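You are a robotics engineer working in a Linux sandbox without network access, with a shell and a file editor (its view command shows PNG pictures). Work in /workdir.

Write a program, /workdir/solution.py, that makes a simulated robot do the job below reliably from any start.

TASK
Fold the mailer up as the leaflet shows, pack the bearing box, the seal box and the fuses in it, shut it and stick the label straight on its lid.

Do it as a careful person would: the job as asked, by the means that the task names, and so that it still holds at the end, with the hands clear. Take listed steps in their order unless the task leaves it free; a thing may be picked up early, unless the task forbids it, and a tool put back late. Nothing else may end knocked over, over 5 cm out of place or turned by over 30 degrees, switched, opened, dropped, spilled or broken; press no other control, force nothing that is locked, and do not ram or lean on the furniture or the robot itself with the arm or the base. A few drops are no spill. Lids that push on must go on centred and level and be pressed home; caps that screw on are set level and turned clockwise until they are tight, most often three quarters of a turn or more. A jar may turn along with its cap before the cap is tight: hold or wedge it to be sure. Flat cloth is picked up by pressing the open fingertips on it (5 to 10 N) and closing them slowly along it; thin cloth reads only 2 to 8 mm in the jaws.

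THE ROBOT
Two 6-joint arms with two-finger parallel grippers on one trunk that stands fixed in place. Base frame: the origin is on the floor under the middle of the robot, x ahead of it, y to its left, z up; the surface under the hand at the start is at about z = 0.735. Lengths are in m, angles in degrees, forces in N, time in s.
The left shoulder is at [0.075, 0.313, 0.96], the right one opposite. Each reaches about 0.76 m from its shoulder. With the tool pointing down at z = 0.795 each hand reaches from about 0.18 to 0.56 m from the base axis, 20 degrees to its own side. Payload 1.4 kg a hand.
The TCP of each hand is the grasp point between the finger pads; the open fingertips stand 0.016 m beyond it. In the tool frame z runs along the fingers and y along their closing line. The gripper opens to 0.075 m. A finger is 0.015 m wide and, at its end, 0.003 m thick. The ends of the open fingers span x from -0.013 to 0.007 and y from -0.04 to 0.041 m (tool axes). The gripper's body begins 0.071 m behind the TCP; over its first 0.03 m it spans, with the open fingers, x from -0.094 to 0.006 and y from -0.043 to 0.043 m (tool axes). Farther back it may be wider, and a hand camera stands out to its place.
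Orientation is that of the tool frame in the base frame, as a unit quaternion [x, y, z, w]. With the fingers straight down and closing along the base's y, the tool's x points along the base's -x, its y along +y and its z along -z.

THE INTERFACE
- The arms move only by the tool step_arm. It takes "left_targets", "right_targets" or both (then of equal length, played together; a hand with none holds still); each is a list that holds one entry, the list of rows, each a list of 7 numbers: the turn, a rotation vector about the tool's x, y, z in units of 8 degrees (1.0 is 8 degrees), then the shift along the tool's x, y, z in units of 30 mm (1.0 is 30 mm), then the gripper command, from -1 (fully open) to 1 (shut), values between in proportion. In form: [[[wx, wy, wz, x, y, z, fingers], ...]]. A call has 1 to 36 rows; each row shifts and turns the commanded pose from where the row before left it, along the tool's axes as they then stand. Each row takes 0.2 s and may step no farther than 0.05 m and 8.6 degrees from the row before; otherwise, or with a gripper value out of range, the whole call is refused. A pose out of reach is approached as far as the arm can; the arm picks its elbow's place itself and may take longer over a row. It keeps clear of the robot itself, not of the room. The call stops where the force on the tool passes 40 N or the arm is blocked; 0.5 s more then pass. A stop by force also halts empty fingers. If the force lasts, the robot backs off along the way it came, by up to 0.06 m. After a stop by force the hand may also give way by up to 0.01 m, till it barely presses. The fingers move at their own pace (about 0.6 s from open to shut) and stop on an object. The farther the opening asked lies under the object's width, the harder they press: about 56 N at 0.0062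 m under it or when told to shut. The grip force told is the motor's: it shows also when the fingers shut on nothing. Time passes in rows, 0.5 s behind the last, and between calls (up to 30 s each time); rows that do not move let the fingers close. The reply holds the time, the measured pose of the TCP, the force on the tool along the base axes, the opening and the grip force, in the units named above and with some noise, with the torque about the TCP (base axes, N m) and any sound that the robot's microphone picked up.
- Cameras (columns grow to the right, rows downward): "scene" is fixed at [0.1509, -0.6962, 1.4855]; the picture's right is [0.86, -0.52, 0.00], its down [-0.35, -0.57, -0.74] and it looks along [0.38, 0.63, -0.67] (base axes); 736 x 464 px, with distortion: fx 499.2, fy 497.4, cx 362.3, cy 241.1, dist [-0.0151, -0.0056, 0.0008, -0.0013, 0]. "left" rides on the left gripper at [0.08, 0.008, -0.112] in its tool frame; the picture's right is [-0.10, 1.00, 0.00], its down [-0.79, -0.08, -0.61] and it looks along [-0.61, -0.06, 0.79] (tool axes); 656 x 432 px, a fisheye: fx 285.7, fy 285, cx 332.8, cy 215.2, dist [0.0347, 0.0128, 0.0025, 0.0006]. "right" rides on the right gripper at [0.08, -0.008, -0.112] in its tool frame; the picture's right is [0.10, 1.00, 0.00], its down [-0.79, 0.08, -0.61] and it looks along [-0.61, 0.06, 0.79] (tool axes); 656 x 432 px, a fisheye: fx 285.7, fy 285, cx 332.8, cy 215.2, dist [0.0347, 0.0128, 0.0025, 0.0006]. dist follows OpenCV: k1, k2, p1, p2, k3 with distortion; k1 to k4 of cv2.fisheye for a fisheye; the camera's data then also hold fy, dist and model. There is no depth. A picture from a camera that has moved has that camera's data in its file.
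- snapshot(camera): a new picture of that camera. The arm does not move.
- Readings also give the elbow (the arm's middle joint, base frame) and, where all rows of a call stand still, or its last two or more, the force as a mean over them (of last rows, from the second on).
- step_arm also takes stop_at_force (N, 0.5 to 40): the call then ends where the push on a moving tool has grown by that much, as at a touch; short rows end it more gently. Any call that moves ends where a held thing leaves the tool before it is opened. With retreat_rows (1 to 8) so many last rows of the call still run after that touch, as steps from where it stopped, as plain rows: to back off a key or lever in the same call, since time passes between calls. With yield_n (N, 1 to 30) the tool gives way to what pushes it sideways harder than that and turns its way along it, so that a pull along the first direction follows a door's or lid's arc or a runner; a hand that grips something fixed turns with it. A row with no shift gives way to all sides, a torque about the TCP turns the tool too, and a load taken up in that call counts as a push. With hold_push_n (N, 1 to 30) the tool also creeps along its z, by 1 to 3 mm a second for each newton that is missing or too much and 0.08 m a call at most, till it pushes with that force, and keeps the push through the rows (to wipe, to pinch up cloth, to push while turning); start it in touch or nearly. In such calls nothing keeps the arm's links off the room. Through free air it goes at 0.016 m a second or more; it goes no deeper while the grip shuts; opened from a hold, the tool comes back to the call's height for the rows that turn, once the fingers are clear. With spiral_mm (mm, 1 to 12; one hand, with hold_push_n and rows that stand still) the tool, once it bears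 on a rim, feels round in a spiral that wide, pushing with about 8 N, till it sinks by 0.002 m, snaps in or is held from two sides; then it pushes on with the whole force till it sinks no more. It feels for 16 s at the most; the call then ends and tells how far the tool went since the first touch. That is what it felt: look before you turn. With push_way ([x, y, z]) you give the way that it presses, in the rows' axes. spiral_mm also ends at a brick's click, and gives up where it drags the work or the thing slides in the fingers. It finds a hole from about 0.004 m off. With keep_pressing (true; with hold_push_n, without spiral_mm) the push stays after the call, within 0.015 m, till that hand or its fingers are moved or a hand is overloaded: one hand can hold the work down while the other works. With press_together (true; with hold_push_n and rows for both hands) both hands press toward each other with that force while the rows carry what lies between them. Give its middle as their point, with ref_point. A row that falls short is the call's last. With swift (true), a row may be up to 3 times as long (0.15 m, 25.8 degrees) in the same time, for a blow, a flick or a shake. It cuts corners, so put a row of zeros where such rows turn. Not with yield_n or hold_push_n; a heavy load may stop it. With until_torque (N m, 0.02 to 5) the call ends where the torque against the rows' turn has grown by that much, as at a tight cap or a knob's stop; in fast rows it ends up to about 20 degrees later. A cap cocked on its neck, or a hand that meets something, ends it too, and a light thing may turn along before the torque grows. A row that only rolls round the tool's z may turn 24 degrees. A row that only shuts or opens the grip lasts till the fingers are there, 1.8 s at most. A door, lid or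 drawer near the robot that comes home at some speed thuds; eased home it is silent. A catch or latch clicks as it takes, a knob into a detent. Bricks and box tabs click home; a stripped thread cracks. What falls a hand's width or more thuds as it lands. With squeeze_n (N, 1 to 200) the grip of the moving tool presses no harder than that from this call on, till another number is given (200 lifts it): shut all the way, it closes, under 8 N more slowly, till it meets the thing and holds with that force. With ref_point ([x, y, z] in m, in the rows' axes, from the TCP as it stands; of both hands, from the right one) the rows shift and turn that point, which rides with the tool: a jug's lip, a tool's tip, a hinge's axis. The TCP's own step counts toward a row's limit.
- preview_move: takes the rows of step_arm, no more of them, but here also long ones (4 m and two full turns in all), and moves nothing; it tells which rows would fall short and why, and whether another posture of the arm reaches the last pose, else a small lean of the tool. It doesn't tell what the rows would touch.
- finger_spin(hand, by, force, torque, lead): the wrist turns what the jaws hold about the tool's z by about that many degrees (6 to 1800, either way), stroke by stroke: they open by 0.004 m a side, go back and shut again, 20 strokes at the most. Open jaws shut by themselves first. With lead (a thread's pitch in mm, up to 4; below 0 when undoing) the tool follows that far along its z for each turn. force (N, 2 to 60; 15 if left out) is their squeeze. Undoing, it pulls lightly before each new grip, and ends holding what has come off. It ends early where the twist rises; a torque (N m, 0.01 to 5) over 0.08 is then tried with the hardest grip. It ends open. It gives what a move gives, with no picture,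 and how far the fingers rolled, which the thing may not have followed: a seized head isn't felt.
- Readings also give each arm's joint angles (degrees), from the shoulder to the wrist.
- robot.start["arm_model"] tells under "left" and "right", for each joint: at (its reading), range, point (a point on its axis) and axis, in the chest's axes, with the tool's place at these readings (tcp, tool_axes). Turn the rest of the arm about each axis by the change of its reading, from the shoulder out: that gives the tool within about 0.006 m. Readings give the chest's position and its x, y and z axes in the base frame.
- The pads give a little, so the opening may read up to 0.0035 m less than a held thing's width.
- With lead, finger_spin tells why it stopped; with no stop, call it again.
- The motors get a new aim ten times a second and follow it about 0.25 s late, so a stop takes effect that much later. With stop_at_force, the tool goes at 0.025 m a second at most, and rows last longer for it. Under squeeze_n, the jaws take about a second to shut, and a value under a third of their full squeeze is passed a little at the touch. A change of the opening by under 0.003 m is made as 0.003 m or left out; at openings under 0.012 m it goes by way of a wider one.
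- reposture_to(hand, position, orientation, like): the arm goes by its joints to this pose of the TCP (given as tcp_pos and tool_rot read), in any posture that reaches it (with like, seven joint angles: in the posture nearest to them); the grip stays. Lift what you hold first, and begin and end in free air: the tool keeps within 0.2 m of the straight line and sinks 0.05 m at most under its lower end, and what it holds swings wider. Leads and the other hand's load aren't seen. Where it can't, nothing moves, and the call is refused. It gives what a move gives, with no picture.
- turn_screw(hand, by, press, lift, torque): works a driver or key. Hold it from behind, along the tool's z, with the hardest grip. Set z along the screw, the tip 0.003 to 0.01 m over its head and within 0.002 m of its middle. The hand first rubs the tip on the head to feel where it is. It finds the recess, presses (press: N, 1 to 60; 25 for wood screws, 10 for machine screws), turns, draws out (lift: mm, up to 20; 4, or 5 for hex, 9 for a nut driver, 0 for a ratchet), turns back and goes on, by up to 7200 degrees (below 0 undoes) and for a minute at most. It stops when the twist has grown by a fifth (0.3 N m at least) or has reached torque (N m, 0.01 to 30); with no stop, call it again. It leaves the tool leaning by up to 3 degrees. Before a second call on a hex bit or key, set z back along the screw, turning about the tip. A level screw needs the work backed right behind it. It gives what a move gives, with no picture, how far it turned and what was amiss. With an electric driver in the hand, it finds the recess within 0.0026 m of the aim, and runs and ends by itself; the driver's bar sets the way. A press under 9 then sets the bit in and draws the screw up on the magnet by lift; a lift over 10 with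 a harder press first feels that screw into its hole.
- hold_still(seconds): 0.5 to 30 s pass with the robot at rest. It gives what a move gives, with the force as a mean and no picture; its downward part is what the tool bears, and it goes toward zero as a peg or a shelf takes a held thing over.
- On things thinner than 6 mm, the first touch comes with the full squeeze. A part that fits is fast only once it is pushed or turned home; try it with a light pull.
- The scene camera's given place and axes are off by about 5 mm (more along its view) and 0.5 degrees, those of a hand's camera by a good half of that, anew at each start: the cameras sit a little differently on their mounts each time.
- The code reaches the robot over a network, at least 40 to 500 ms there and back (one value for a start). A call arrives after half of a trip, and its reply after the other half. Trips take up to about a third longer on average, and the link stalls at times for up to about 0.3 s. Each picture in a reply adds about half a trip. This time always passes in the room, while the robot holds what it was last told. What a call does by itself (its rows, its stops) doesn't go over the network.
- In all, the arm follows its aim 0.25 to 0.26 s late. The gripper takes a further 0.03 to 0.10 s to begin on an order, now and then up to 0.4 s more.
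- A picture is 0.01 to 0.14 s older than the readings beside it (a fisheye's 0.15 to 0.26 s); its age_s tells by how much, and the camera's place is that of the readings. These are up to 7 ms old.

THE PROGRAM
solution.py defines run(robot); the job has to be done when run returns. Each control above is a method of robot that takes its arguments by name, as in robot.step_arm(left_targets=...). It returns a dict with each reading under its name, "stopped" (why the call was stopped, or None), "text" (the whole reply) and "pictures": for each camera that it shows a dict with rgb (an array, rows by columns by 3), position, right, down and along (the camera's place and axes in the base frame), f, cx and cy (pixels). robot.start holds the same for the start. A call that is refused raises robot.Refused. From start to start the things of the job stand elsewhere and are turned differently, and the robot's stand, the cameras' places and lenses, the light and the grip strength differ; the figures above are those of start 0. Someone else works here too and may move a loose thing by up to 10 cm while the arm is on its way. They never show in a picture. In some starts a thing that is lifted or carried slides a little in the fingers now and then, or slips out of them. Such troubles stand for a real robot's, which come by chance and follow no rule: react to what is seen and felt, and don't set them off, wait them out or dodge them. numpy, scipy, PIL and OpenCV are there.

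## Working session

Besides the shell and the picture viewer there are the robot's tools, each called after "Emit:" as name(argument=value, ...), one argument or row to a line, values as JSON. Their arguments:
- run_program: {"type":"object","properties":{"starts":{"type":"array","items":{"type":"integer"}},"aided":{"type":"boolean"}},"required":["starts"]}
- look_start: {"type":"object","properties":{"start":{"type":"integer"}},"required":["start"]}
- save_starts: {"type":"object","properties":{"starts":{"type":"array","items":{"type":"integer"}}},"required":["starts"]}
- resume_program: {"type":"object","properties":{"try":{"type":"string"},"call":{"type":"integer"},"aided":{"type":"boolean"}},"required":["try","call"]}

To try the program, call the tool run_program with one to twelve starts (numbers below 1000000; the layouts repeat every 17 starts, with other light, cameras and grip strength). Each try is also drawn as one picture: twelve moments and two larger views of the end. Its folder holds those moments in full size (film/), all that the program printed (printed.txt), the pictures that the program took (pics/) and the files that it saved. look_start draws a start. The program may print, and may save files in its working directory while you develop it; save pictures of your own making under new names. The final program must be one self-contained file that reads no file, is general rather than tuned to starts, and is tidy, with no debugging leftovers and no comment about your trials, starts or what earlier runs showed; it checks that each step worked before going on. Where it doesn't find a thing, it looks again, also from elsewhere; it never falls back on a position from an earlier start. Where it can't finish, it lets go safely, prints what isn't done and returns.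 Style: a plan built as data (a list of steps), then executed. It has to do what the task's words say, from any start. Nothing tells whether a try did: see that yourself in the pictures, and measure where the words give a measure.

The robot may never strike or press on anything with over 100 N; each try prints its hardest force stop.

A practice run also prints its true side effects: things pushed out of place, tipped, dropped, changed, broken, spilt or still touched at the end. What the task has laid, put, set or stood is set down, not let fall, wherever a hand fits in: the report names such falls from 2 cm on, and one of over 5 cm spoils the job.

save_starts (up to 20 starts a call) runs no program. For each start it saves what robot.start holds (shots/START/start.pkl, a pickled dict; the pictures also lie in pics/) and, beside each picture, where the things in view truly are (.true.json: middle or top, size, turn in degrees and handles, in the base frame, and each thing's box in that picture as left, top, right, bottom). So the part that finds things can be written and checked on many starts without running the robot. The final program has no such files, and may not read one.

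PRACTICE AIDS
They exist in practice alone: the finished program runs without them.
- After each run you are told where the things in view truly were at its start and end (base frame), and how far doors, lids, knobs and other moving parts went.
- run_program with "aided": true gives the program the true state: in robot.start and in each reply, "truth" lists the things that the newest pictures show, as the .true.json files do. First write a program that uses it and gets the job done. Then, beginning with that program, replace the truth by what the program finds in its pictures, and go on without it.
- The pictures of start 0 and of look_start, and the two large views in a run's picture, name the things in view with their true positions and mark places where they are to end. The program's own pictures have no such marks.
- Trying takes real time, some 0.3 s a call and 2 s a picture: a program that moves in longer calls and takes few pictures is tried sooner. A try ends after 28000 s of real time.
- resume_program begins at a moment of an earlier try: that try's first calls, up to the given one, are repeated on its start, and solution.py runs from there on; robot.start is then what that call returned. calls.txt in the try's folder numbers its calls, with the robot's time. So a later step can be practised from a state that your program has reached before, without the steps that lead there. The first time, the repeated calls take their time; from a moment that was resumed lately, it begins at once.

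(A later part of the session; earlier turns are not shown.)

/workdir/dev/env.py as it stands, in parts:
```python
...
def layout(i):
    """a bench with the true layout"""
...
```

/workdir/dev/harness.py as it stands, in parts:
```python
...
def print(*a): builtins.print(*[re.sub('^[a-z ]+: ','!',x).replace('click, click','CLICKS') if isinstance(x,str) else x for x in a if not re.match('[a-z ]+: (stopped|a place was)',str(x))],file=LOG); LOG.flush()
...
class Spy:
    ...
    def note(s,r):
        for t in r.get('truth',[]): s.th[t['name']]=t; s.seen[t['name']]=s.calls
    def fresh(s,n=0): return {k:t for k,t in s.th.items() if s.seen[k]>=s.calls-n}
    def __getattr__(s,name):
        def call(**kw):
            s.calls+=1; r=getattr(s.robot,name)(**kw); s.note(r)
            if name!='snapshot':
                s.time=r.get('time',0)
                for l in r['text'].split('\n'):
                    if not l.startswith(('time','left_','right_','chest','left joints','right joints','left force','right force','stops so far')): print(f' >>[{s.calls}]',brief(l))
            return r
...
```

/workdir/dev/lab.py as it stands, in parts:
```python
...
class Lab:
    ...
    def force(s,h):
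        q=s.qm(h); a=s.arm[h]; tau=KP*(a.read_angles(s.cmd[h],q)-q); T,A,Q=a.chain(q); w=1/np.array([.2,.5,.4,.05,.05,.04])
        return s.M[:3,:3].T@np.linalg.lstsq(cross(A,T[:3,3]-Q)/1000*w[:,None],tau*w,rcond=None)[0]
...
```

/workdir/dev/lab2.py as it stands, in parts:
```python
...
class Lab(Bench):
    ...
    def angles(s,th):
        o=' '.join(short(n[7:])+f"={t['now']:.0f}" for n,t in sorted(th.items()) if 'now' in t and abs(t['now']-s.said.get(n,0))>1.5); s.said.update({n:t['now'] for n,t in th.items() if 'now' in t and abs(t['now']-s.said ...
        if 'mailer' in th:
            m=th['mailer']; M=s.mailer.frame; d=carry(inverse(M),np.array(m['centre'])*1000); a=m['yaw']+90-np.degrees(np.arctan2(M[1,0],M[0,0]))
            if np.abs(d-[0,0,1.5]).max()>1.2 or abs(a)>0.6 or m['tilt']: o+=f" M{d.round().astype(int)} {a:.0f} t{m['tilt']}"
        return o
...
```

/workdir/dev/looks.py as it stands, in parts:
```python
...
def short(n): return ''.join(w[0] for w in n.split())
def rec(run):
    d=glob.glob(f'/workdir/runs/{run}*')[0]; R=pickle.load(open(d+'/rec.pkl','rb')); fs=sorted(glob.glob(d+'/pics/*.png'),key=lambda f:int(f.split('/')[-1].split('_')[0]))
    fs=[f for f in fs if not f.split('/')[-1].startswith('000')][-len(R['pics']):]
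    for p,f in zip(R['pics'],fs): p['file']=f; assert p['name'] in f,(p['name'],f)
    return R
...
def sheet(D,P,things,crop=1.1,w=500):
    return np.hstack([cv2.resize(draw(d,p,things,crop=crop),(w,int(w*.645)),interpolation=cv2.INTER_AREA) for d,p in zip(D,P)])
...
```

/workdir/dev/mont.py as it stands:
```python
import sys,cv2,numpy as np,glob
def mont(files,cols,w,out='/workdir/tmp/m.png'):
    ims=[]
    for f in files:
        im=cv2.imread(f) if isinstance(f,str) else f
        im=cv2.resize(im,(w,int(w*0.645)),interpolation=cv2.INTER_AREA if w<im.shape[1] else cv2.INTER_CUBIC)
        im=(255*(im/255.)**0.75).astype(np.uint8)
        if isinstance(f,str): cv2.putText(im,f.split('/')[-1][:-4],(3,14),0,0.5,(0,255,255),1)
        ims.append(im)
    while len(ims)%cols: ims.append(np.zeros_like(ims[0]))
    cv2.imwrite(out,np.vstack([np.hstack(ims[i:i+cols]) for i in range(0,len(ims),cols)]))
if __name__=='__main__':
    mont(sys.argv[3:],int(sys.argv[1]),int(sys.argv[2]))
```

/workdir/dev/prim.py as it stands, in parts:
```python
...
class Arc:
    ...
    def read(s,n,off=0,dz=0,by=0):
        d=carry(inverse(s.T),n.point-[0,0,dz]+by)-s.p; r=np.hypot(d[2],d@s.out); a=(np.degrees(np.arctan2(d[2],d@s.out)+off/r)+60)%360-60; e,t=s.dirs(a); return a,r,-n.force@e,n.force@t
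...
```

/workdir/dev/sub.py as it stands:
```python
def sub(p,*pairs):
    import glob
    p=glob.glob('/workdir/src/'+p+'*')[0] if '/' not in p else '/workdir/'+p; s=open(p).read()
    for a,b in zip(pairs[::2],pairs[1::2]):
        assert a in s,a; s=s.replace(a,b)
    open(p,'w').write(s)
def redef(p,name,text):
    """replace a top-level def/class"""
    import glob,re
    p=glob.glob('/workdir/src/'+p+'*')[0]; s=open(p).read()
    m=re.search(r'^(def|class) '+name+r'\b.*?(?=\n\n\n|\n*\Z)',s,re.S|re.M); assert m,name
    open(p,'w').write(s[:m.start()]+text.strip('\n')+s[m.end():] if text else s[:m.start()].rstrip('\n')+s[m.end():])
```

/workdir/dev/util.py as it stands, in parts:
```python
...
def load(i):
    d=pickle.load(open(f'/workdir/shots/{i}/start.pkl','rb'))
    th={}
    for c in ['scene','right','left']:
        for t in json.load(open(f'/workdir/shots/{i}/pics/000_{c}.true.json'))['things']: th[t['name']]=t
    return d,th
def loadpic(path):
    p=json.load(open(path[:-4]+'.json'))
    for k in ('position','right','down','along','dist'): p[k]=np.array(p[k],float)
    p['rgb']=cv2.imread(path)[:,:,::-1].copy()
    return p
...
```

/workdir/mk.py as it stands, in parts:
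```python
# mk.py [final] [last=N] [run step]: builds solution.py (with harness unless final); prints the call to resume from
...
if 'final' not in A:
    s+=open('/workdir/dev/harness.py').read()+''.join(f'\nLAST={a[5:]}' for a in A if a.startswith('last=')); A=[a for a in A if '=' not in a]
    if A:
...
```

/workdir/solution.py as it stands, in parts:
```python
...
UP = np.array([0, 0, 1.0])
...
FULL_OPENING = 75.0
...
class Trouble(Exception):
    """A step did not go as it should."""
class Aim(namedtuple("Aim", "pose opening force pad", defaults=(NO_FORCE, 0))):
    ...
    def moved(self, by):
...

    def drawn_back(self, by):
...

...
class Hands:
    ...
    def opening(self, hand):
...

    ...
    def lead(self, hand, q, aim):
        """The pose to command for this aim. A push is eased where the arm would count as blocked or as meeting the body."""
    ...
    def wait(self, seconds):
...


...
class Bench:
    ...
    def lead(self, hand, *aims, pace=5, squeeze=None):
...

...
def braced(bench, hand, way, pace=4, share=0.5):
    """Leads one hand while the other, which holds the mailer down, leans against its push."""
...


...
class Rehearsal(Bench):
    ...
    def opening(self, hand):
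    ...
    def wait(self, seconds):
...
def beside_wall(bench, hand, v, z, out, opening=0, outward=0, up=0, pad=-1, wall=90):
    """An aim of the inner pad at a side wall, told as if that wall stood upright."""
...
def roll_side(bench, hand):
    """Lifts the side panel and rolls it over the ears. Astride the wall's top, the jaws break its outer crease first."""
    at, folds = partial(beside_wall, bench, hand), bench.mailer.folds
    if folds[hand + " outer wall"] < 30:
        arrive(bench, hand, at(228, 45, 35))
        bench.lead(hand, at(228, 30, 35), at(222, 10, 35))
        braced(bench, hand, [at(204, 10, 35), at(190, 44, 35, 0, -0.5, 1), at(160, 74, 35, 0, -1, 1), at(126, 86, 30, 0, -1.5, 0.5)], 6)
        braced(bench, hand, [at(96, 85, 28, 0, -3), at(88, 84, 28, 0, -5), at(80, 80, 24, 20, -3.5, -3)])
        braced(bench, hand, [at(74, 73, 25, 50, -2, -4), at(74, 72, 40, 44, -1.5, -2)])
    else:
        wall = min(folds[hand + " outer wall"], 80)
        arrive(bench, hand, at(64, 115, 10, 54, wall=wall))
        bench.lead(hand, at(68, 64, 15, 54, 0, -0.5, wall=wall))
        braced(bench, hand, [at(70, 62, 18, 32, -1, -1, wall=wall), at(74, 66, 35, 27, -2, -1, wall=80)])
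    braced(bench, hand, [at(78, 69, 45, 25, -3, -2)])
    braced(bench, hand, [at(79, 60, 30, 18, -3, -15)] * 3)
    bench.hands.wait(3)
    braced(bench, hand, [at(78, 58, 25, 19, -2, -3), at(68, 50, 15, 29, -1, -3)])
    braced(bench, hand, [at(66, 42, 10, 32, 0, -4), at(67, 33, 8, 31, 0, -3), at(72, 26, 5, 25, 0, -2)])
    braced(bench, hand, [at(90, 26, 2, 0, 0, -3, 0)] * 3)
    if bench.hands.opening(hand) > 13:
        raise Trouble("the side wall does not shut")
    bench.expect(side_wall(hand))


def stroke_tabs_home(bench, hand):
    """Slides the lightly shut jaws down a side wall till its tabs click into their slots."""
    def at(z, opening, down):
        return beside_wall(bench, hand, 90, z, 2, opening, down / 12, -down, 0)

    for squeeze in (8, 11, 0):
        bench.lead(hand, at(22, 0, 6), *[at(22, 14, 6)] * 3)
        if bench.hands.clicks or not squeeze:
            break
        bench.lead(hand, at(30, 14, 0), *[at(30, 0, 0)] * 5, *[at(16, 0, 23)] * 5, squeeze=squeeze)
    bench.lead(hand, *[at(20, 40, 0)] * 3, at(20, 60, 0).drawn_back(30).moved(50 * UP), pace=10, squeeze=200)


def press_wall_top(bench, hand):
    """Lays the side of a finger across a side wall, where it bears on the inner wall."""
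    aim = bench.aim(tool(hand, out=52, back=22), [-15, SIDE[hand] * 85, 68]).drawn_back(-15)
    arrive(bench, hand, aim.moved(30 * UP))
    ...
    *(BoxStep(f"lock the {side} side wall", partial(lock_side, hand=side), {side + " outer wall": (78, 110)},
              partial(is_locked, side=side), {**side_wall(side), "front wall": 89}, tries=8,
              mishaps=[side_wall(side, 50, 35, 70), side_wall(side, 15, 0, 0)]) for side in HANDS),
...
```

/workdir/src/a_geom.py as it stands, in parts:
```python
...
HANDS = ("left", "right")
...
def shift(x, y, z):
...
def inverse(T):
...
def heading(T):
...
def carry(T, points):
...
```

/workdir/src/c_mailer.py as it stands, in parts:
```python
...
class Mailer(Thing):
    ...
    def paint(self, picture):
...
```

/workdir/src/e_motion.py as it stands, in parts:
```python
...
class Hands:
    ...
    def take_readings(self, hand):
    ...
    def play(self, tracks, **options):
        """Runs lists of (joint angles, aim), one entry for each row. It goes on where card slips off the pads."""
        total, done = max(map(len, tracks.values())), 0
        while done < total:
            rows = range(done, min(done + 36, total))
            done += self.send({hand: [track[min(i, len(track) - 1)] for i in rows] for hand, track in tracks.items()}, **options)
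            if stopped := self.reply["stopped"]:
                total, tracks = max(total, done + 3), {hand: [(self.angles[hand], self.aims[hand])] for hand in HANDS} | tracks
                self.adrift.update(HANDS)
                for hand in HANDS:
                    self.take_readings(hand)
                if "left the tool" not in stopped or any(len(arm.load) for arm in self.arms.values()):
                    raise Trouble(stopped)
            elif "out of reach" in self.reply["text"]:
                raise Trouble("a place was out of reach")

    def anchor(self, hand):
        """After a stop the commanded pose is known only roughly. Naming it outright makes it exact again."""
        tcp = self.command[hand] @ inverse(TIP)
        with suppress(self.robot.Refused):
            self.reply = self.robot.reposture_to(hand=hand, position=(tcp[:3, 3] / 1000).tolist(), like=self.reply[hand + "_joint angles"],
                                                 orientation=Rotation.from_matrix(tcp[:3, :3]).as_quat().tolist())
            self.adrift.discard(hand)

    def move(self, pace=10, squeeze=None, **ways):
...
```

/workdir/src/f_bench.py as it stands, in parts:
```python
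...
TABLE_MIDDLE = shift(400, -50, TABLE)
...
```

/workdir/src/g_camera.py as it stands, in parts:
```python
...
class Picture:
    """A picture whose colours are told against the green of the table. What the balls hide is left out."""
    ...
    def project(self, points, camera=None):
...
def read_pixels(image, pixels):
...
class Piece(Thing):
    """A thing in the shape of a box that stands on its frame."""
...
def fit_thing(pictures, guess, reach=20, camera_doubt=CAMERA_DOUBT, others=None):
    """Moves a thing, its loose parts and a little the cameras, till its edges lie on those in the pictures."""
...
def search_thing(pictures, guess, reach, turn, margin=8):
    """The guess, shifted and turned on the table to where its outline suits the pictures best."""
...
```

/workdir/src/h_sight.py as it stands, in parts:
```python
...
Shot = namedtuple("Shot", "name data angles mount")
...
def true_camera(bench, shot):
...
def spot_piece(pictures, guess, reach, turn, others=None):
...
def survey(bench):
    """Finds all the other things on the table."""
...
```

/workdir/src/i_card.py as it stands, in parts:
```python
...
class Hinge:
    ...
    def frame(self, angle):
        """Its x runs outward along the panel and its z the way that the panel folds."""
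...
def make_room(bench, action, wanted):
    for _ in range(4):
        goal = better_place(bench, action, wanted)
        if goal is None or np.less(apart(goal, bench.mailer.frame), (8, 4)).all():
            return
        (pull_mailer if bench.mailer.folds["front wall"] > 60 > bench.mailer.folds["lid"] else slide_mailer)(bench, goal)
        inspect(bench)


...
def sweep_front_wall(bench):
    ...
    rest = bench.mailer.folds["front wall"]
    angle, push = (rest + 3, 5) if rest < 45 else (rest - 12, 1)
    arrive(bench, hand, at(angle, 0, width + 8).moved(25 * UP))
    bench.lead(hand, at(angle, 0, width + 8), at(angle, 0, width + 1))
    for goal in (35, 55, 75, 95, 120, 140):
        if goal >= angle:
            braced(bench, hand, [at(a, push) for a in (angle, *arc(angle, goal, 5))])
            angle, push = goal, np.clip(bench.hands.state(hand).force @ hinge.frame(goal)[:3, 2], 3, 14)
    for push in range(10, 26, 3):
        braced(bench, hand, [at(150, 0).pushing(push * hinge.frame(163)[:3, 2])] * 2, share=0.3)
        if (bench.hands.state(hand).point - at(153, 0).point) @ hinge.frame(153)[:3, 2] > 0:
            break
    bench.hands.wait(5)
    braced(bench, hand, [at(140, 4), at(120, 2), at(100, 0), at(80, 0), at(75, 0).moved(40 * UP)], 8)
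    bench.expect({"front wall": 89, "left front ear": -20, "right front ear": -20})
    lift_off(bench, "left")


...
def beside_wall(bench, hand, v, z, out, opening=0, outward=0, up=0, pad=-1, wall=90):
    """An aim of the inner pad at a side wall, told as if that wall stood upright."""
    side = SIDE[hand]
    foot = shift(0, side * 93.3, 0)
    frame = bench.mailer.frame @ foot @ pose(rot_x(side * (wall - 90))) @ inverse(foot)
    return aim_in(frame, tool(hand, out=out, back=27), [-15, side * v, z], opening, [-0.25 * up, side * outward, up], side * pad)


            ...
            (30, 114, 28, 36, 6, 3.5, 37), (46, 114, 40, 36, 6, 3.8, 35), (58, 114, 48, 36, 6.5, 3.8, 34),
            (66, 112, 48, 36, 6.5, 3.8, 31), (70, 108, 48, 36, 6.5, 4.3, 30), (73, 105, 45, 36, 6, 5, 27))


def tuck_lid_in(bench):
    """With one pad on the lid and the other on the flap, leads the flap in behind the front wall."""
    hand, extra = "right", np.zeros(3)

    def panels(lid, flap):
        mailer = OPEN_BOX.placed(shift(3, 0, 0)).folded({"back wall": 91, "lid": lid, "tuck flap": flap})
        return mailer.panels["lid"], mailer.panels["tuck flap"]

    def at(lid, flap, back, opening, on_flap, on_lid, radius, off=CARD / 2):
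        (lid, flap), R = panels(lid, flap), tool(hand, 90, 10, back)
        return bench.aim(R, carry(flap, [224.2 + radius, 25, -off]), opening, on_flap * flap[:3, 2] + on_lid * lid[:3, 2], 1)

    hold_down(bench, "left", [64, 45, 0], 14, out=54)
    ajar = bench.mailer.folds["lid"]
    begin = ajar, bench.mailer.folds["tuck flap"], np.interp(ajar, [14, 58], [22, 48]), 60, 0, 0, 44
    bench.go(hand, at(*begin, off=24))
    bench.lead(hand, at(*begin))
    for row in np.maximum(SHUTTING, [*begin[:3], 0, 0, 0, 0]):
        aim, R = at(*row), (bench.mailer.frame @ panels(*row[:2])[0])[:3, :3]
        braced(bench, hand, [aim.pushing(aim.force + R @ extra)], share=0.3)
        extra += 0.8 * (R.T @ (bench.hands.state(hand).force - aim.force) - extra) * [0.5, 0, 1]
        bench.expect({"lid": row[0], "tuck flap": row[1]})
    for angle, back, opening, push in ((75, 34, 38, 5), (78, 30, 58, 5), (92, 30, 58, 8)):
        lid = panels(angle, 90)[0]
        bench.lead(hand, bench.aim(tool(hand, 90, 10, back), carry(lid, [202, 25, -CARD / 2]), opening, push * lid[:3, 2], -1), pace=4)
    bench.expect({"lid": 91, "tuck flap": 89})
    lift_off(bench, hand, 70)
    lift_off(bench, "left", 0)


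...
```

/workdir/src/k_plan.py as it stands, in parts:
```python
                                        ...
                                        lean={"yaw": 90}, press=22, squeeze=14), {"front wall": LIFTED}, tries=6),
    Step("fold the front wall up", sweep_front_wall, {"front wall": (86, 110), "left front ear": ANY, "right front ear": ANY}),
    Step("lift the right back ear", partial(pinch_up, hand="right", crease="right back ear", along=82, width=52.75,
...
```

```bash
cd /workdir && export OMP_NUM_THREADS=1 OPENBLAS_NUM_THREADS=1 && cat > tmp/p1.py <<'E'
import sys; sys.path.insert(0,'dev')
from sub import *
sub('i_','''    braced(bench, hand, [at(78, 69, 45, 25, -3, -2)])
    braced(bench, hand, [at(79, 60, 30, 18, -3, -15)] * 3)
    bench.hands.wait(3)
    braced(bench, hand, [at(78, 58, 25, 19, -2, -3), at(68, 50, 15, 29, -1, -3)])
    braced(bench, hand, [at(66, 42, 10, 32, 0, -4), at(67, 33, 8, 31, 0, -3), at(72, 26, 5, 25, 0, -2)])
    braced(bench, hand, [at(90, 26, 2, 0, 0, -3, 0)] * 3)
    if bench.hands.opening(hand) > 13:
        raise Trouble("the side wall does not shut")
''','''    braced(bench, hand, [at(80, 67, 45, 22, -3, -2)] * 2)
    braced(bench, hand, [at(78, 60, 35, 26, -4, -15)] * 3)
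    bench.hands.wait(2)
    braced(bench, hand, [at(78, 58, 25, 26, -2, -3), at(68, 48, 15, 30, -1, -3)])
    braced(bench, hand, [at(66, 38, 10, 32, 0, -4), at(67, 28, 8, 31, 0, -4), at(70, 18, 5, 27, 0, -4)])
''')
redef('i_','stroke_tabs_home','''def stroke_tabs_home(bench, hand):
    """Squeezes a side wall shut, and slides the lightly shut jaws down it till its tabs click into their slots."""
    def at(z, opening, down):
        return beside_wall(bench, hand, 90, z, 2, opening, down / 12, -down, 0)

    for squeeze in (8, 10, 12):
        bench.lead(hand, *[at(18, 0, 3)] * 3, *[at(18, 14, 3)] * 3, squeeze=200)
        if not bench.hands.clicks:
            with suppress(Trouble):
                bench.lead(hand, at(30, 14, 0), *[at(30, 0, 0)] * 5, *[at(16, 0, 22)] * 5, squeeze=squeeze)
            bench.lead(hand, at(14, 0, 3), *[at(18, 14, 0)] * 3)
        if bench.hands.clicks:
            break
        bench.lead(hand, *[at(16, 28, 3)] * 2)
    bench.lead(hand, *[at(22, FULL_OPENING, 0)] * 3, at(22, FULL_OPENING, 0).drawn_back(30).moved(50 * UP), pace=10, squeeze=200)
''')
sub('dev/harness.py',"s.th[t['name']]=t; s.seen[t['name']]=s.calls\n","s.th[t['name']]=t; s.seen[t['name']]=s.calls\n        REC['calls'].append((s.calls,r.get('truth',[])))\n")
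E
python tmp/p1.py; cat > tf <<'E'
#!/usr/bin/env python3
# tf run first last names...: true folds (short names) or m (mailer pose) by call
import sys,glob,pickle
R=pickle.load(open(glob.glob(f'/workdir/runs/{sys.argv[1]}*/rec.pkl')[0],'rb')); last=None
for c,T in R['calls']:
    if int(sys.argv[2])<=c<=int(sys.argv[3]):
        d={''.join(w[0] for w in t['name'].split()[1:]):'%.0f'%t['now'] for t in T if 'now' in t}
        d.update({t['name'][:2].upper():'%.0f,%.0f,%.0f,y%.0f,t%.0f'%(*[1000*x for x in t['centre']],t['yaw']+90,t['tilt']) for t in T if t['name'] in('mailer','label','fuses','seal box','bearing box')})
        o='/'.join(d.get(n,'-') for n in sys.argv[4:])
        if o!=last and o.strip('-/'): print(f'[{c}]{o}',end=' '); last=o
print()
E
chmod +x tf; python mk.py 072_start9 9 last=10; sed -i 's/"front wall": 89}, tries=8/"front wall": 89}, tries=3/' solution.py
```

```text
072_start9 259
```

Emit:
resume_program(
  try="072_start9",
  call=259,
  aided=true,
)

```text
start 9: the program ran to its end; ended at 1016 s after 120 calls; force stops 0; side effects: none; picture: runs/075_start9/film.png
truly, at the start (base frame, m): mailer middle [0.339, -0.245, 0.736], turned -114.0 degrees; bearing box middle [0.48, 0.079, 0.753], turned -15.0 degrees; mailer inside top [0.343, -0.247, 0.738], turned -114.0 degrees; seal box middle [0.519, 0.156, 0.758], turned -26.0 degrees; fuses middle [0.558, 0.232, 0.755], turned -16.0 degrees; label middle [0.373, -0.547, 0.81], turned -118.0 degrees; mailer front wall middle [0.261, -0.211, 0.736], turned to 0.0 degrees (shut 90.0, open 0.0); mailer back wall middle [0.418, -0.279, 0.736], turned to -0.0 degrees (shut 90.0, open 0.0); mailer left outer wall middle [0.388, -0.133, 0.736], turned to -0.0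 degrees (shut 90.0, open 0.0); mailer left front ear middle [0.308, -0.106, 0.736], turned to -0.0 degrees (shut 90.0, open 0.0); mailer right outer wall middle [0.29, -0.357, 0.736], turned to -0.0 degrees (shut 90.0, open 0.0); mailer right front ear middle [0.216, -0.316, 0.736], turned to -0.0 degrees (shut 90.0, open 0.0); mailer left wall top middle [0.401, -0.103, 0.736], turned to 0.0 degrees (shut 90.0, open 0.0); mailer left back ear middle [0.462, -0.174, 0.736], turned to 0.0 degrees (shut 90.0, open 0.0); mailer right back ear middle [0.37, -0.384, 0.736], turned to 0.0 degrees (shut 90.0, open 0.0); mailer right wall top middle [0.277, -0.387, 0.736], turned to 0.0 degrees (shut 90.0, open 0.0)
truly, at the end (base frame, m): mailer middle [0.391, -0.078, 0.736], turned -94.0 degrees; bearing box middle [0.48, 0.079, 0.753], turned -15.0 degrees; mailer inside top [0.395, -0.078, 0.738], turned -94.0 degrees; seal box middle [0.519, 0.156, 0.758], turned -26.0 degrees; fuses middle [0.558, 0.232, 0.755], turned -16.0 degrees; label middle [0.373, -0.547, 0.81], turned -118.0 degrees; mailer right inner wall middle [0.378, -0.263, 0.751], turned to 0.7 degrees (shut 90.0, open 0.0); mailer left wall top middle [0.4, 0.052, 0.785], turned to 39.7 degrees (shut 90.0, open 0.0); mailer left inner wall middle [0.398, 0.025, 0.798], turned to 68.6 degrees (shut 90.0, open 0.0); mailer right wall top middle [0.38, -0.232, 0.746], turned to 0.8 degrees (shut 90.0, open 0.0); mailer left outer wall middle [0.399, 0.034, 0.759], turned to 50.8 degrees (shut 90.0, open 0.0); mailer left front ear middle [0.36, 0.018, 0.768], turned to 81.7 degrees (shut 90.0, open 0.0); mailer right front ear middle [0.346, -0.173, 0.768], turned to 70.1 degrees (shut 90.0, open 0.0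); mailer right outer wall middle [0.382, -0.2, 0.741], turned to 8.6 degrees (shut 90.0, open 0.0); mailer right lid wing middle [0.514, -0.19, 0.823], turned to 0.1 degrees (shut 90.0, open 0.0); mailer right back ear middle [0.44, -0.175, 0.774], turned to 81.7 degrees (shut 90.0, open 0.0)
truly, parts that move: mailer front wall turns from 90 (shut) to 0 (open) degrees: 0 at the start, 0 to 80.2 on the way, 80 at the end; mailer back wall turns from 90 (shut) to 0 (open) degrees: -0 at the start, -0 to 92 on the way, 49.4 at the end; mailer left outer wall turns from 90 (shut) to 0 (open) degrees: -0 at the start, -0 to 90.5 on the way, 50.8 at the end; mailer left front ear turns from 90 (shut) to 0 (open) degrees: -0 at the start, -0 to 97.4 on the way, 81.7 at the end; mailer right outer wall turns from 90 (shut) to 0 (open) degrees: -0 at the start, -0 to 12 on the way, 8.6 at the end; mailer right front ear turns from 90 (shut) to 0 (open) degrees: -0 at the start, -0 to 70.1 on the way, 70.1 at the end; mailer left wall top turns from 90 (shut) to 0 (open) degrees: 0 at the start, 0 to 76.1 on the way, 39.7 at the end; mailer left back ear turns from 90 (shut) to 0 (open) degrees: 0 at the start, 0 to 91.6 on the way, 88.9 at the end
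reached 9 cpu 10
```

```bash
cd /workdir && W=500 ./lg 075; ./lgr 075 9 3 12; ./tf 075 279 292 fw bw lwt liw; ./lgr 075 10 3 10
```

```text
== 075_start9
 glance[277] row=5(13) glance[353] row=3(11) # STOPPED it did not work in 3 tries 

[281] l-19,67,78 d-4,-7,6 F1,-1,-3 w43.7 M-6,-5,3 liw=10 lwt=48 low=90
[282] l-16,73,75 d-1,-7,8 F1,-3,-3 w22.6 M-6,-5,3 lwt=47 low=90
[283] l-15,71,65 d0,-7,5 F4,-3,-15 w26.2 M-6,-5,3 liw=20 lwt=76 low=89
[285] l-12,62,62 d3,-6,14 F3,-4,-9 w28.6 M-6,-5,3 liw=30 lwt=74 low=89
[286] l-6,62,23 d9,-8,5 F0,1,-3 w26.6 M-6,-5,3 liw=93 lwt=65 low=90
[287] l-6,85,19 d9,-5,1 F-1,1,-3 w14.4 M-6,-2,2 liw=109 lwt=65
[288] l-12,91,20 d3,1,4 F6,1,-23 w9.1 M-6,0,3 liw=112 lwt=68
[289] l-11,87,22 d4,-3,4 F-1,0,-1 w14.4 M-6,0,3 liw=107 lwt=66
[290] l-11,90,14 d4,0,-2 F0,1,-2 w28.0 M-6,0,3 lwt=66
[291] l-11,90,13 d4,0,-5 F-1,1,-1 w14.2 M-5,1,2 liw=111 lwt=66
[279]-/-/7/6 [280]-/-/29/14 [281]-/-/48/10 [282]-/-/47/7 [283]-/-/76/20 [285]-/-/74/30 [286]-/-/65/93 [287]-/-/65/109 [288]-/-/68/112 [289]-/-/66/107 [290]-/-/66/104 [291]-/-/66/111 [292]-/-/66/114 
```

```bash
cd /workdir && export OMP_NUM_THREADS=1 OPENBLAS_NUM_THREADS=1 && cat > tmp/p1.py <<'E'
import sys; sys.path.insert(0,'dev')
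from sub import *
sub('i_',"for push in range(10, 26, 3):","for push in range(11, 26, 2):","at(153, 0).point) @ hinge.frame(153)","at(150, 0).point) @ hinge.frame(150)",
"[-15, side * v, z]","[-18, side * v, z]","for squeeze in (8, 10, 12):","for squeeze in (7.5, 11, 6):","*[at(30, 0, 0)] * 5","*[at(30, 0, 0)] * 7")
sub('k_','(86, 110), "left','(85, 110), "left')
E
python tmp/p1.py; ./lg 072_start8 17 | head -32 | cut -c1-150 | sed 's/tuck_lid_in//'; ./lg 064 17 | tail -3 | cut -c1-100
```

```text
7
  [456] l-58,64,83 d-1,1,-1 F0,0,-0 w29.9 go
  [458] l-57,42,38 d0,2,-1 F0,0,-0 w2.7 close_on_card
  [459] l-52,37,39 d3,4,0 F0,-1,-1 w2.7 pull_mailer M-3,-16,-10
  [460] l-57,62,82 d0,2,-1 F0,0,-0 w25.5 let_go
  [461] l-24,266,176 d1,1,1 F0,0,-1 w0.0 go
  [465] l66,45,21 d2,0,1 F0,-1,-0 w0.0 go
  [466] l66,47,2 d2,2,2 F0,-1,-14 w0.0 hold_down
  [467] r38,25,215 d2,0,-1 F0,0,-0 w59.5 go
  [468] r24,26,199 d2,1,0 F-1,0,1 w59.5 
  [469] r4,24,169 d1,-1,-1 F-1,0,-1 w56.4 l65,46,2 d1,1,2 F0,-1,-14 w0.0  l=11(1) tf=81(50)
  [470] r9,24,158 d1,-1,1 F1,0,-4 w48.3 l64,45,2 d0,0,2 F0,0,-14 w0.0  tf=103(85)
  [471] r0,23,147 d1,-2,1 F0,0,-5 w36.0 l64,45,2 d0,0,2 F0,0,-14 w0.0  l=16(6) tf=113(105)
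  [472] r-22,23,121 d0,-2,-4 F0,0,-3 w36.4 l64,45,2 d0,0,2 F0,0,-14 w0.0  l=30(14)
  [473] r-35,22,100 d1,-3,-3 F-1,-1,-2 w36.4 l64,45,2 d0,0,2 F0,0,-14 w0.0  l=45(30)
  [474] r-40,23,83 d2,-2,1 F1,0,-3 w36.4 l64,45,2 d0,0,2 F0,0,-14 w0.0  l=55(46)
  [475] r-46,23,72 d0,-2,0 F2,0,-5 w36.4 l64,45,2 d0,0,2 F-1,0,-14 w0.0 
>[476] STOP r2 (right): the held thing left the tool
  [477] r-51,23,61 d-2,-2,-4 F2,0,-4 w36.4 l66,45,1 d2,0,1 F-1,0,-11 w0.0  tf=105(112)
  [478] r-51,24,61 d-1,-1,-2 F2,0,-5 w36.0 l67,46,1 d3,1,1 F-1,0,-11 w0.0 
  [479] r-24,24,82 d2,-1,-1 F-4,-1,-2 w38.4 
  [480] r-14,24,91 d13,-1,12 F-3,1,-6 w57.5  M-5,-1,-0 t4
  [481] r-11,25,93 d18,0,35 F4,3,-16 w56.8  M-5,-1,-0
  [482] r-29,23,125 d0,-2,-3 F-1,0,2 w57.8 lift_off M-11,-2,-0 l=52(91) tf=78(89)
  [483] l66,45,1 d2,0,1 F0,0,1 w0.0 lift_off M-11,-2,-0 l=52(91) tf=78(89)
  [484] r-28,-266,172 d0,-2,-3 F0,0,-1 w0.0 go M20,-35,14 l=44(91) tf=68(89)
  [486] l-26,259,177 d-4,-6,2 F1,1,5 w0.0 go M20,-35,14 tf=68(89)
  [491] l-57,65,82 d0,2,-2 F0,0,-0 w29.9 go M11,-21,3
glance[492] M3,-4,1
  [493] l-45,24,61 d11,-16,22 F-1,-1,-4 w0.0 close_on_card M29,-56,12
he left hand has missed the card
  [494] l-48,49,106 d0,0,1 F0,0,1 w16.0 back_off M29,-56,12
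  [407] l-22,266,174 d2,1,-1 F0,0,-0 w0.0 go M-3,-1,-0 rlw=101(95)
insp[410] rlw=101(95)
7[410] @403,-36,-1 tf=51 
```

```bash
cd /workdir && export OMP_NUM_THREADS=1 OPENBLAS_NUM_THREADS=1 && cat > tmp/p1.py <<'E'
import sys; sys.path.insert(0,'dev')
from sub import *
sub('i_',"((75, 34, 38, 5), (78, 30, 58, 5), (92, 30, 58, 8))","((75, 26, 34, 5), (76, 14, 34, 5), (78, 14, 58, 5), (92, 14, 58, 8))",
"(70, 108, 48, 36, 6.5, 4.3, 30), (73, 105, 45, 36, 6, 5, 27))","(70, 108, 45, 36, 6.5, 4.3, 28), (73, 105, 38, 34, 6, 5, 23))",
"    for _ in range(4):\n        goal = better_place","    for _ in range(0 if 20 < bench.mailer.folds[\"lid\"] < 80 else 4):\n        goal = better_place")
E
python tmp/p1.py;  python dev/dry.py 0 8 | tail -5; python mk.py 072_start8 17
```

```text
## 0 |3 @370,-65,0 |9 @400,-50,0 |10 @400,-35,0 |16 r:J4=5 |17 l:J4=2 |19 @410,-35,10 |20 @400,-50,0 T1040
## 8 |0 @350,-110,-0 |9 @400,-65,10 |10 @400,-50,0 |16 r:J4=5 |17 l:J4=5 |19 @410,-35,10 |20 @400,-50,0 T1044
072_start8 455
```

Emit:
resume_program(
  try="072_start8",
  call=455,
  aided=true,
)

```text
start 8: the program ran to its end; ended at 1218 s after 88 calls; force stops 1, the hardest at 40 N; side effects: none; picture: runs/076_start8/film.png
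truly, at the start (base frame, m): mailer middle [0.331, -0.167, 0.736], turned -107.0 degrees; bearing box middle [0.31, 0.315, 0.753], turned -121.0 degrees; mailer inside top [0.335, -0.169, 0.738], turned -107.0 degrees; seal box middle [0.373, 0.257, 0.758], turned -132.0 degrees; fuses middle [0.436, 0.199, 0.755], turned -122.0 degrees; label middle [0.37, -0.475, 0.81], turned -72.0 degrees; mailer back wall middle [0.413, -0.193, 0.736], turned to -0.0 degrees (shut 90.0, open 0.0); mailer left outer wall middle [0.367, -0.051, 0.736], turned to -0.0 degrees (shut 90.0, open 0.0); mailer left back ear middle [0.445, -0.083, 0.736], turned to 0.0 degrees (shut 90.0, open 0.0); mailer front wall middle [0.249, -0.142, 0.736], turned to 0.0 degrees (shut 90.0, open 0.0); mailer lid middle [0.493, -0.218, 0.736], turned to -0.0 degrees (shut 90.0, open 0.0); mailer right back ear middle [0.377, -0.302, 0.736], turned to 0.0 degrees (shut 90.0, open 0.0); mailer right outer wall middle [0.294, -0.284, 0.736], turned to -0.0 degrees (shut 90.0, open 0.0); mailer left wall top middle [0.377, -0.02, 0.736], turned to 0.0 degrees (shut 90.0, open 0.0); mailer left front ear middle [0.285, -0.033, 0.736], turned to -0.0 degrees (shut 90.0, open 0.0); mailer left lid wing middle [0.524, -0.119, 0.736], turned to 0.0 degrees (shut 90.0, open 0.0)
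truly, at the end (base frame, m): label middle [0.419, -0.053, 0.794], turned -84.0 degrees; spares board middle [0.373, 0.257, 0.739], turned -125.0 degrees; label feeder middle [0.41, -0.462, 0.772], turned -72.0 degrees; mailer left wall top middle [0.4, 0.063, 0.795], turned to 78.7 degrees (shut 90.0, open 0.0); mailer right wall top middle [0.421, -0.116, 0.795], turned to 80.9 degrees (shut 90.0, open 0.0); mailer left outer wall middle [0.4, 0.067, 0.766], turned to 89.6 degrees (shut 90.0, open 0.0); mailer left inner wall middle [0.401, 0.06, 0.767], turned to 100.5 degrees (shut 90.0, open 0.0); mailer right outer wall middle [0.422, -0.119, 0.766], turned to 89.6 degrees (shut 90.0, open 0.0); mailer right inner wall middle [0.421, -0.112, 0.767], turned to 98.3 degrees (shut 90.0, open 0.0); mailer lid middle [0.411, -0.026, 0.792], turned to 91.3 degrees (shut 90.0, open 0.0); mailer front wall middle [0.354, -0.033, 0.765], turned to 89.3 degrees (shut 90.0, open 0.0); mailer tuck flap middle [0.357, -0.033, 0.764], turned to 88.2 degrees (shut 90.0, open 0.0); mailer leaflet middle [0.739, -0.1, 0.868], turned -89.0 degrees
truly, parts that move: mailer back wall turns from 90 (shut) to 0 (open) degrees: -0 at the start, -0 to 91.5 on the way, 91.1 at the end; mailer left outer wall turns from 90 (shut) to 0 (open) degrees: -0 at the start, -0 to 90.4 on the way, 89.6 at the end; mailer left back ear turns from 90 (shut) to 0 (open) degrees: 0 at the start, 0 to 172 on the way, 89.5 at the end; mailer front wall turns from 90 (shut) to 0 (open) degrees: 0 at the start, 0 to 146.3 on the way, 89.3 at the end; mailer lid turns from 90 (shut) to 0 (open) degrees: -0 at the start, -4.9 to 91.5 on the way, 91.3 at the end; mailer right back ear turns from 90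 (shut) to 0 (open) degrees: 0 at the start, 0 to 156.2 on the way, 89.5 at the end; mailer right outer wall turns from 90 (shut) to 0 (open) degrees: -0 at the start, -0 to 90.4 on the way, 89.6 at the end; mailer left wall top turns from 90 (shut) to 0 (open) degrees: 0 at the start, 0 to 80.7 on the way, 78.7 at the end
reached all cpu 8
```

```bash
cd /workdir && W=700 ./lg 076; ./lgs 076 17 9 18 | sed 's/\(w[0-9.]*\) [lr][-0-9,]* d[-0-9,]* F[-0-9,]* w[0-9.]*/\1/'
```

```text
== 076_start8
 >>[479] STOP r2 (right): the held thing left the tool #17[493] @397,-50,3 l=92 #18[501] @396,-50,3 l=92 saw[516] l:3,-1,0,-1 #19[533] @405,-29,6 l@4,-28,59,-1 t2 #20[543] @405,-29,6 l=91 l@4,-28,58,-1 t2 

[474] r-20,24,124 d2,-1,-1 F1,0,-5 w36.0 l=28
[475] r-36,25,101 d0,0,-1 F2,0,-4 w36.4 l=44
[476] r-40,24,84 d3,-1,2 F3,0,-4 w36.4 l=54
[477] r-43,24,75 d3,-1,4 F4,1,-5 w36.4
[478] r-51,23,61 d-2,-2,-6 F3,0,-4 w36.4 tf=104
>[479] STOP r2 (right): the held thing left the tool
[480] r-50,21,62 d1,-4,-5 F1,0,-3 w34.0 tf=100
[481] r-40,15,66 d-14,-10,-17 F-2,-1,1 w34.0 M-9,-4,2 l=85 tf=94
[482] r-40,15,66 d-13,-10,-16 F-1,0,0 w34.0 M-9,-4,2 l=86 tf=94
[483] r-39,13,65 d-12,-12,-14 F-1,0,-1 w58.1 M-11,-4,2 l=87 tf=93
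```

```bash
cd /workdir && cat > tmp/p1.py <<'E'
import sys; sys.path.insert(0,'dev')
from sub import *
sub('e_','''                total, tracks = max(total, done + 3), {hand: [(self.angles[hand], self.aims[hand])] for hand in HANDS} | tracks
                self.adrift.update(HANDS)
                for hand in HANDS:
                    self.take_readings(hand)
                if "left the tool" not in stopped or any(len(arm.load) for arm in self.arms.values()):
                    raise Trouble(stopped)
''','''                harmless = "left the tool" in stopped and not any(len(arm.load) for arm in self.arms.values())
                total, tracks = max(total, done + 1), {hand: [(self.angles[hand], self.aims[hand])] for hand in HANDS} | tracks
                self.adrift.update(HANDS)
                for hand in sorted(HANDS, key=lambda hand: self.aims[hand].force[2]) if harmless else ():
                    self.anchor(hand)
                for hand in self.adrift:
                    self.take_readings(hand)
                if not harmless:
                    raise Trouble(stopped)
''','''            self.adrift.discard(hand)
''','''            self.adrift = set(HANDS) if self.reply["stopped"] else self.adrift - {hand}
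''')
sub('dev/harness.py',"            s.calls+=1; r=getattr(s.robot,name)(**kw); s.note(r)\n","""            s.calls+=1
            try: r=getattr(s.robot,name)(**kw); s.note(r)
            except s.Refused as e: print(f' >>[{s.calls}] REFUSED',name,str(e)[:80]); raise
""")
E
python tmp/p1.py; python mk.py 072_start8 17 last=17; ls runs/076_start8/pics | tail -3; python dev/mont.py 2 500 $(ls runs/076_start8/pics/*.png | tail -2)
```

```text
072_start8 455
597_left.png
598_right.json
598_right.png
```

Emit:
resume_program(
  try="072_start8",
  call=455,
  aided=true,
)

```text
start 8: the program ran to its end; ended at 1099 s after 35 calls; force stops 0; side effects: none; picture: runs/077_start8/film.png
truly, at the start (base frame, m): mailer middle [0.331, -0.167, 0.736], turned -107.0 degrees; bearing box middle [0.31, 0.315, 0.753], turned -121.0 degrees; mailer inside top [0.335, -0.169, 0.738], turned -107.0 degrees; seal box middle [0.373, 0.257, 0.758], turned -132.0 degrees; fuses middle [0.436, 0.199, 0.755], turned -122.0 degrees; label middle [0.37, -0.475, 0.81], turned -72.0 degrees; mailer back wall middle [0.413, -0.193, 0.736], turned to -0.0 degrees (shut 90.0, open 0.0); mailer left outer wall middle [0.367, -0.051, 0.736], turned to -0.0 degrees (shut 90.0, open 0.0); mailer left back ear middle [0.445, -0.083, 0.736], turned to 0.0 degrees (shut 90.0, open 0.0); mailer front wall middle [0.249, -0.142, 0.736], turned to 0.0 degrees (shut 90.0, open 0.0); mailer lid middle [0.493, -0.218, 0.736], turned to -0.0 degrees (shut 90.0, open 0.0); mailer right back ear middle [0.377, -0.302, 0.736], turned to 0.0 degrees (shut 90.0, open 0.0); mailer right outer wall middle [0.294, -0.284, 0.736], turned to -0.0 degrees (shut 90.0, open 0.0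); mailer left wall top middle [0.377, -0.02, 0.736], turned to 0.0 degrees (shut 90.0, open 0.0); mailer left front ear middle [0.285, -0.033, 0.736], turned to -0.0 degrees (shut 90.0, open 0.0); mailer left lid wing middle [0.524, -0.119, 0.736], turned to 0.0 degrees (shut 90.0, open 0.0)
truly, at the end (base frame, m): label middle [0.37, -0.475, 0.81], turned -72.0 degrees; spares board middle [0.373, 0.257, 0.739], turned -125.0 degrees; label feeder middle [0.411, -0.462, 0.772], turned -72.0 degrees; mailer left wall top middle [0.39, 0.045, 0.795], turned to 78.9 degrees (shut 90.0, open 0.0); mailer right wall top middle [0.406, -0.135, 0.795], turned to 80.7 degrees (shut 90.0, open 0.0); mailer left outer wall middle [0.39, 0.048, 0.766], turned to 89.6 degrees (shut 90.0, open 0.0); mailer right outer wall middle [0.406, -0.138, 0.766], turned to 89.6 degrees (shut 90.0, open 0.0); mailer left inner wall middle [0.391, 0.041, 0.767], turned to 100.3 degrees (shut 90.0, open 0.0); mailer right inner wall middle [0.406, -0.131, 0.767], turned to 98.5 degrees (shut 90.0, open 0.0); mailer right lid wing middle [0.406, -0.125, 0.771], turned to 93.6 degrees (shut 90.0, open 0.0); mailer lid middle [0.399, -0.045, 0.792], turned to 91.5 degrees (shut 90.0, open 0.0); mailer front wall middle [0.342, -0.05, 0.765], turned to 89.2 degrees (shut 90.0, open 0.0); mailer tuck flap middle [0.345, -0.05, 0.764], turned to 88.0 degrees (shut 90.0, open 0.0); mailer back wall middle [0.454, -0.04, 0.766], turned to 90.9 degrees (shut 90.0, open 0.0); mailer leaflet middle [0.739, -0.1, 0.868], turned -89.0 degrees
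truly, parts that move: mailer back wall turns from 90 (shut) to 0 (open) degrees: -0 at the start, -0 to 91.3 on the way, 90.9 at the end; mailer left outer wall turns from 90 (shut) to 0 (open) degrees: -0 at the start, -0 to 89.6 on the way, 89.6 at the end; mailer left back ear turns from 90 (shut) to 0 (open) degrees: 0 at the start, 0 to 0 on the way, 0 at the end; mailer front wall turns from 90 (shut) to 0 (open) degrees: 0 at the start, 0 to 89.9 on the way, 89.2 at the end; mailer lid turns from 90 (shut) to 0 (open) degrees: -0 at the start, -0 to 91.5 on the way, 91.5 at the end; mailer right back ear turns from 90 (shut) to 0 (open) degrees: 0 at the start, 0 to 0 on the way, 0 at the end; mailer right outer wall turns from 90 (shut) to 0 (open) degrees: -0 at the start, -0 to 89.6 on the way, 89.6 at the end; mailer left wall top turns from 90 (shut) to 0 (open) degrees: 0 at the start, 0 to 79 on the way, 78.9 at the end
reached all cpu 3
```

```bash
cd /workdir && W=700 ./lg 077; ./lgs 077 17 12 22
```

```text
== 077_start8
#17[490] @395,-49,5 l=92 

[477] r-43,23,74 d3,-2,2 F4,1,-5 w36.0 l64,43,2 d0,-2,2 F-1,1,-13 w0.0
[478] r-51,23,61 d-2,-2,-6 F2,-1,-4 w36.0 l64,43,2 d0,-2,2 F-1,1,-13 w0.0
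[479] r-51,22,61 d-1,-3,-6 F1,0,-3 w32.6 l64,43,2 d0,-2,2 F-1,1,-13 w0.0
[480] r-37,19,69 d-11,-6,-15 F-2,-1,-1 w35.4 M-6,-3,2 l=84 tf=95
[481] r-38,19,68 d-11,-6,-14 F-1,0,-1 w35.4 M-6,-3,2 l=84 tf=95
[482] r-38,16,65 d-11,-9,-14 F-1,0,-2 w58.1 M-10,-3,3 l=87 tf=93
[483] r-38,16,57 d-9,-9,-1 F3,1,-11 w58.1 M-10,-3,3 l=92 tf=88
[484] r-31,25,128 d-1,0,-0 F0,0,-0 w58.1 M-9,-2,3
[485] l60,43,2 d-4,-2,2 F0,1,-0 w0.0 M-9,-2,3
7[490] @395,-49,5 l=92 
```

View /workdir/tmp/m.png

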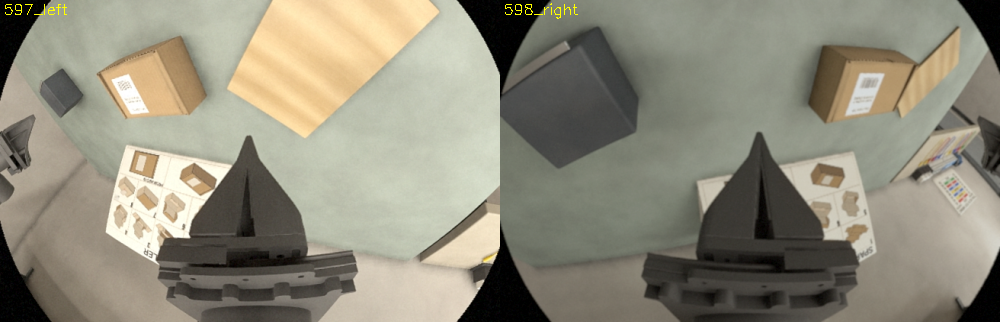

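```bash
cd /workdir && export OMP_NUM_THREADS=1 OPENBLAS_NUM_THREADS=1 && cat dev/looks.py | head -24
```

```text
# offline replay of recorded looks
exec(open('/workdir/dev/env.py').read())
def short(n): return ''.join(w[0] for w in n.split())
def rec(run):
    d=glob.glob(f'/workdir/runs/{run}*')[0]; R=pickle.load(open(d+'/rec.pkl','rb')); fs=sorted(glob.glob(d+'/pics/*.png'),key=lambda f:int(f.split('/')[-1].split('_')[0]))
    fs=[f for f in fs if not f.split('/')[-1].startswith('000')][-len(R['pics']):]
    for p,f in zip(R['pics'],fs): p['file']=f; assert p['name'] in f,(p['name'],f)
    return R
def pics_of(R,l):
    P=[p for p in R['pics'] if l['call']<p['call']<=l['end']]; D=[loadpic(p['file']) for p in P]
    return D,[Picture(d,p['camera'],np.float64(p['balls'])) for d,p in zip(D,P)]
def mailer_of(l): return Mailer(**l['mailer'][1])
def true_mailer(l):
    m=mailer_of(l); t=l['truth']
    if 'mailer' in t: m=m.placed(pose(rot_z(t['mailer']['yaw']+90),[*1000*np.array(t['mailer']['centre'][:2]),TABLE]))
    return m.folded({k[7:]:v['now'] for k,v in t.items() if k[7:] in CREASES})
def sheet(D,P,things,crop=1.1,w=500):
    return np.hstack([cv2.resize(draw(d,p,things,crop=crop),(w,int(w*.645)),interpolation=cv2.INTER_AREA) for d,p in zip(D,P)])
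if __name__=='__main__' and len(sys.argv)>2:
    R=rec(sys.argv[1]); rows=[]
    for c in sys.argv[2:]:
        l=[l for l in R['looks'] if l['end']==int(c)][0]; D,P=pics_of(R,l); r=sheet(D[:3],P[:3],[true_mailer(l)]); rows.append(np.pad(r,((0,0),(0,1500-r.shape[1]),(0,0))))
    cv2.imwrite('/workdir/tmp/m.png',np.vstack(rows))
def bench_at(run,S):
```

```bash
cd /workdir && export OMP_NUM_THREADS=1 OPENBLAS_NUM_THREADS=1 && cat > dev/surv.py <<'E'
# surv.py run: offline survey from the calibration pictures
import sys; A=sys.argv[1:]; sys.argv[1:]=[]
exec(open('/workdir/dev/looks.py').read())
for run in A:
    R=rec(run); S=R['states'].get(0,R['states']['end']); b=layout(int(run.split('start')[1])%17); tr=dict(b.pieces); b.pieces={}; b.scene_errors=S['rest']['scene_errors']
    for h in HANDS: b.hands.arms[h].errors=S['errors'][h]
    Q=[p for p in R['pics'] if p['call']<57]; D=[loadpic(p['file']) for p in Q]
    b.pictures=[Picture(d,true_camera(b,Shot(p['name'],d,p['angles'],p['mount'])),np.float64(p['balls'])) for d,p in zip(D,Q)]
    def find_piece(bench,guess,reach,turn,least=0.7):
        f=spot_piece(bench.pictures,guess,reach,turn); print(short(guess.name),'%.2f/%d'%(f.share,f.count),np.round((inverse(tr[guess.name].frame)@f.thing.frame)[:2,3]),end='; '); bench.pieces[guess.name]=f.thing; return f.thing
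    survey(b); print(b.table_edge)
    cv2.imwrite('/workdir/tmp/m.png',sheet(D[:3],b.pictures[:3],list(b.pieces.values()),0))
E
python dev/surv.py 072_start4 072_start3 072_start9 072_start8
```

```text
bb 0.98/505 [2. 1.]; sb 0.97/379 [2. 1.]; f 0.37/138 [14. 16.]; b 0.87/1381 [-1. -0.]; f 0.60/569 [ 2. -1.]; l 0.76/352 [-2.  1.]; l 0.99/851 [ 2. -2.]; 228.0
bb 0.85/292 [8. 1.]; sb 0.82/252 [8. 4.]; f 0.87/337 [9. 3.]; b 0.85/1193 [-8. -3.]; f 0.65/555 [-11.  -7.]; l 0.91/373 [-14.  -3.]; l 0.90/1122 [-10.  -8.]; 168.0
bb 0.94/390 [-2.  2.]; sb 0.93/290 [-1.  1.]; f 0.87/239 [-1.  2.]; b 0.92/1194 [ 2. -1.]; f 0.62/689 [ 1. -4.]; l 0.77/374 [-7. -0.]; l 0.97/1055 [-3.  2.]; 173.0
bb 0.96/273 [ 2. -1.]; sb 0.91/254 [3. 0.]; f 0.91/311 [ 3. -0.]; b 0.81/943 [-2. -0.]; f 0.54/561 [-7. -0.]; l 0.81/367 [-9.  1.]; l 0.95/1018 [-5. -8.]; 173.0
```

```bash
cd /workdir && export OMP_NUM_THREADS=1 OPENBLAS_NUM_THREADS=1 && cat > tmp/t10.py <<'E'
import sys; sys.argv[1:]=['072_start4']
exec(open('/workdir/dev/surv.py').read())
t=tr['fuses']; ims=[]
for d,p in list(zip(D,b.pictures)):
    c=p.project(carry(t.frame,[[0,0,11]]))[0]
    if read_pixels(p.clear,c[None])[0]>0.9 and len(ims)<8:
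        g=lambda im:cv2.resize(cv2.getRectSubPix(im,(80,80),tuple(c)),(160,160),interpolation=cv2.INTER_NEAREST)
        ims.append(np.vstack([g(d['rgb'][:,:,::-1].copy()),g(np.uint8(np.dstack([t.paint(p).clip(0,1)*255,(p.green<-0.33)*255,(-p.green*300).clip(0,255)])))]))
cv2.imwrite('tmp/m.png',np.hstack(ims))
s=search_thing(b.pictures,Piece(TABLE_MIDDLE@shift(0,0,9),'fuses'),560,90,6); print(inverse(t.frame)@s.frame[:,3],heading(inverse(t.frame)@s.frame)); print(fit_thing(b.pictures,t,6)[1:3])
E
python tmp/t10.py | tail -2
```

```text
[10.96 15.65  0.    1.  ] 110.99999999999999
(np.float64(372.0), np.float64(372.0))
```

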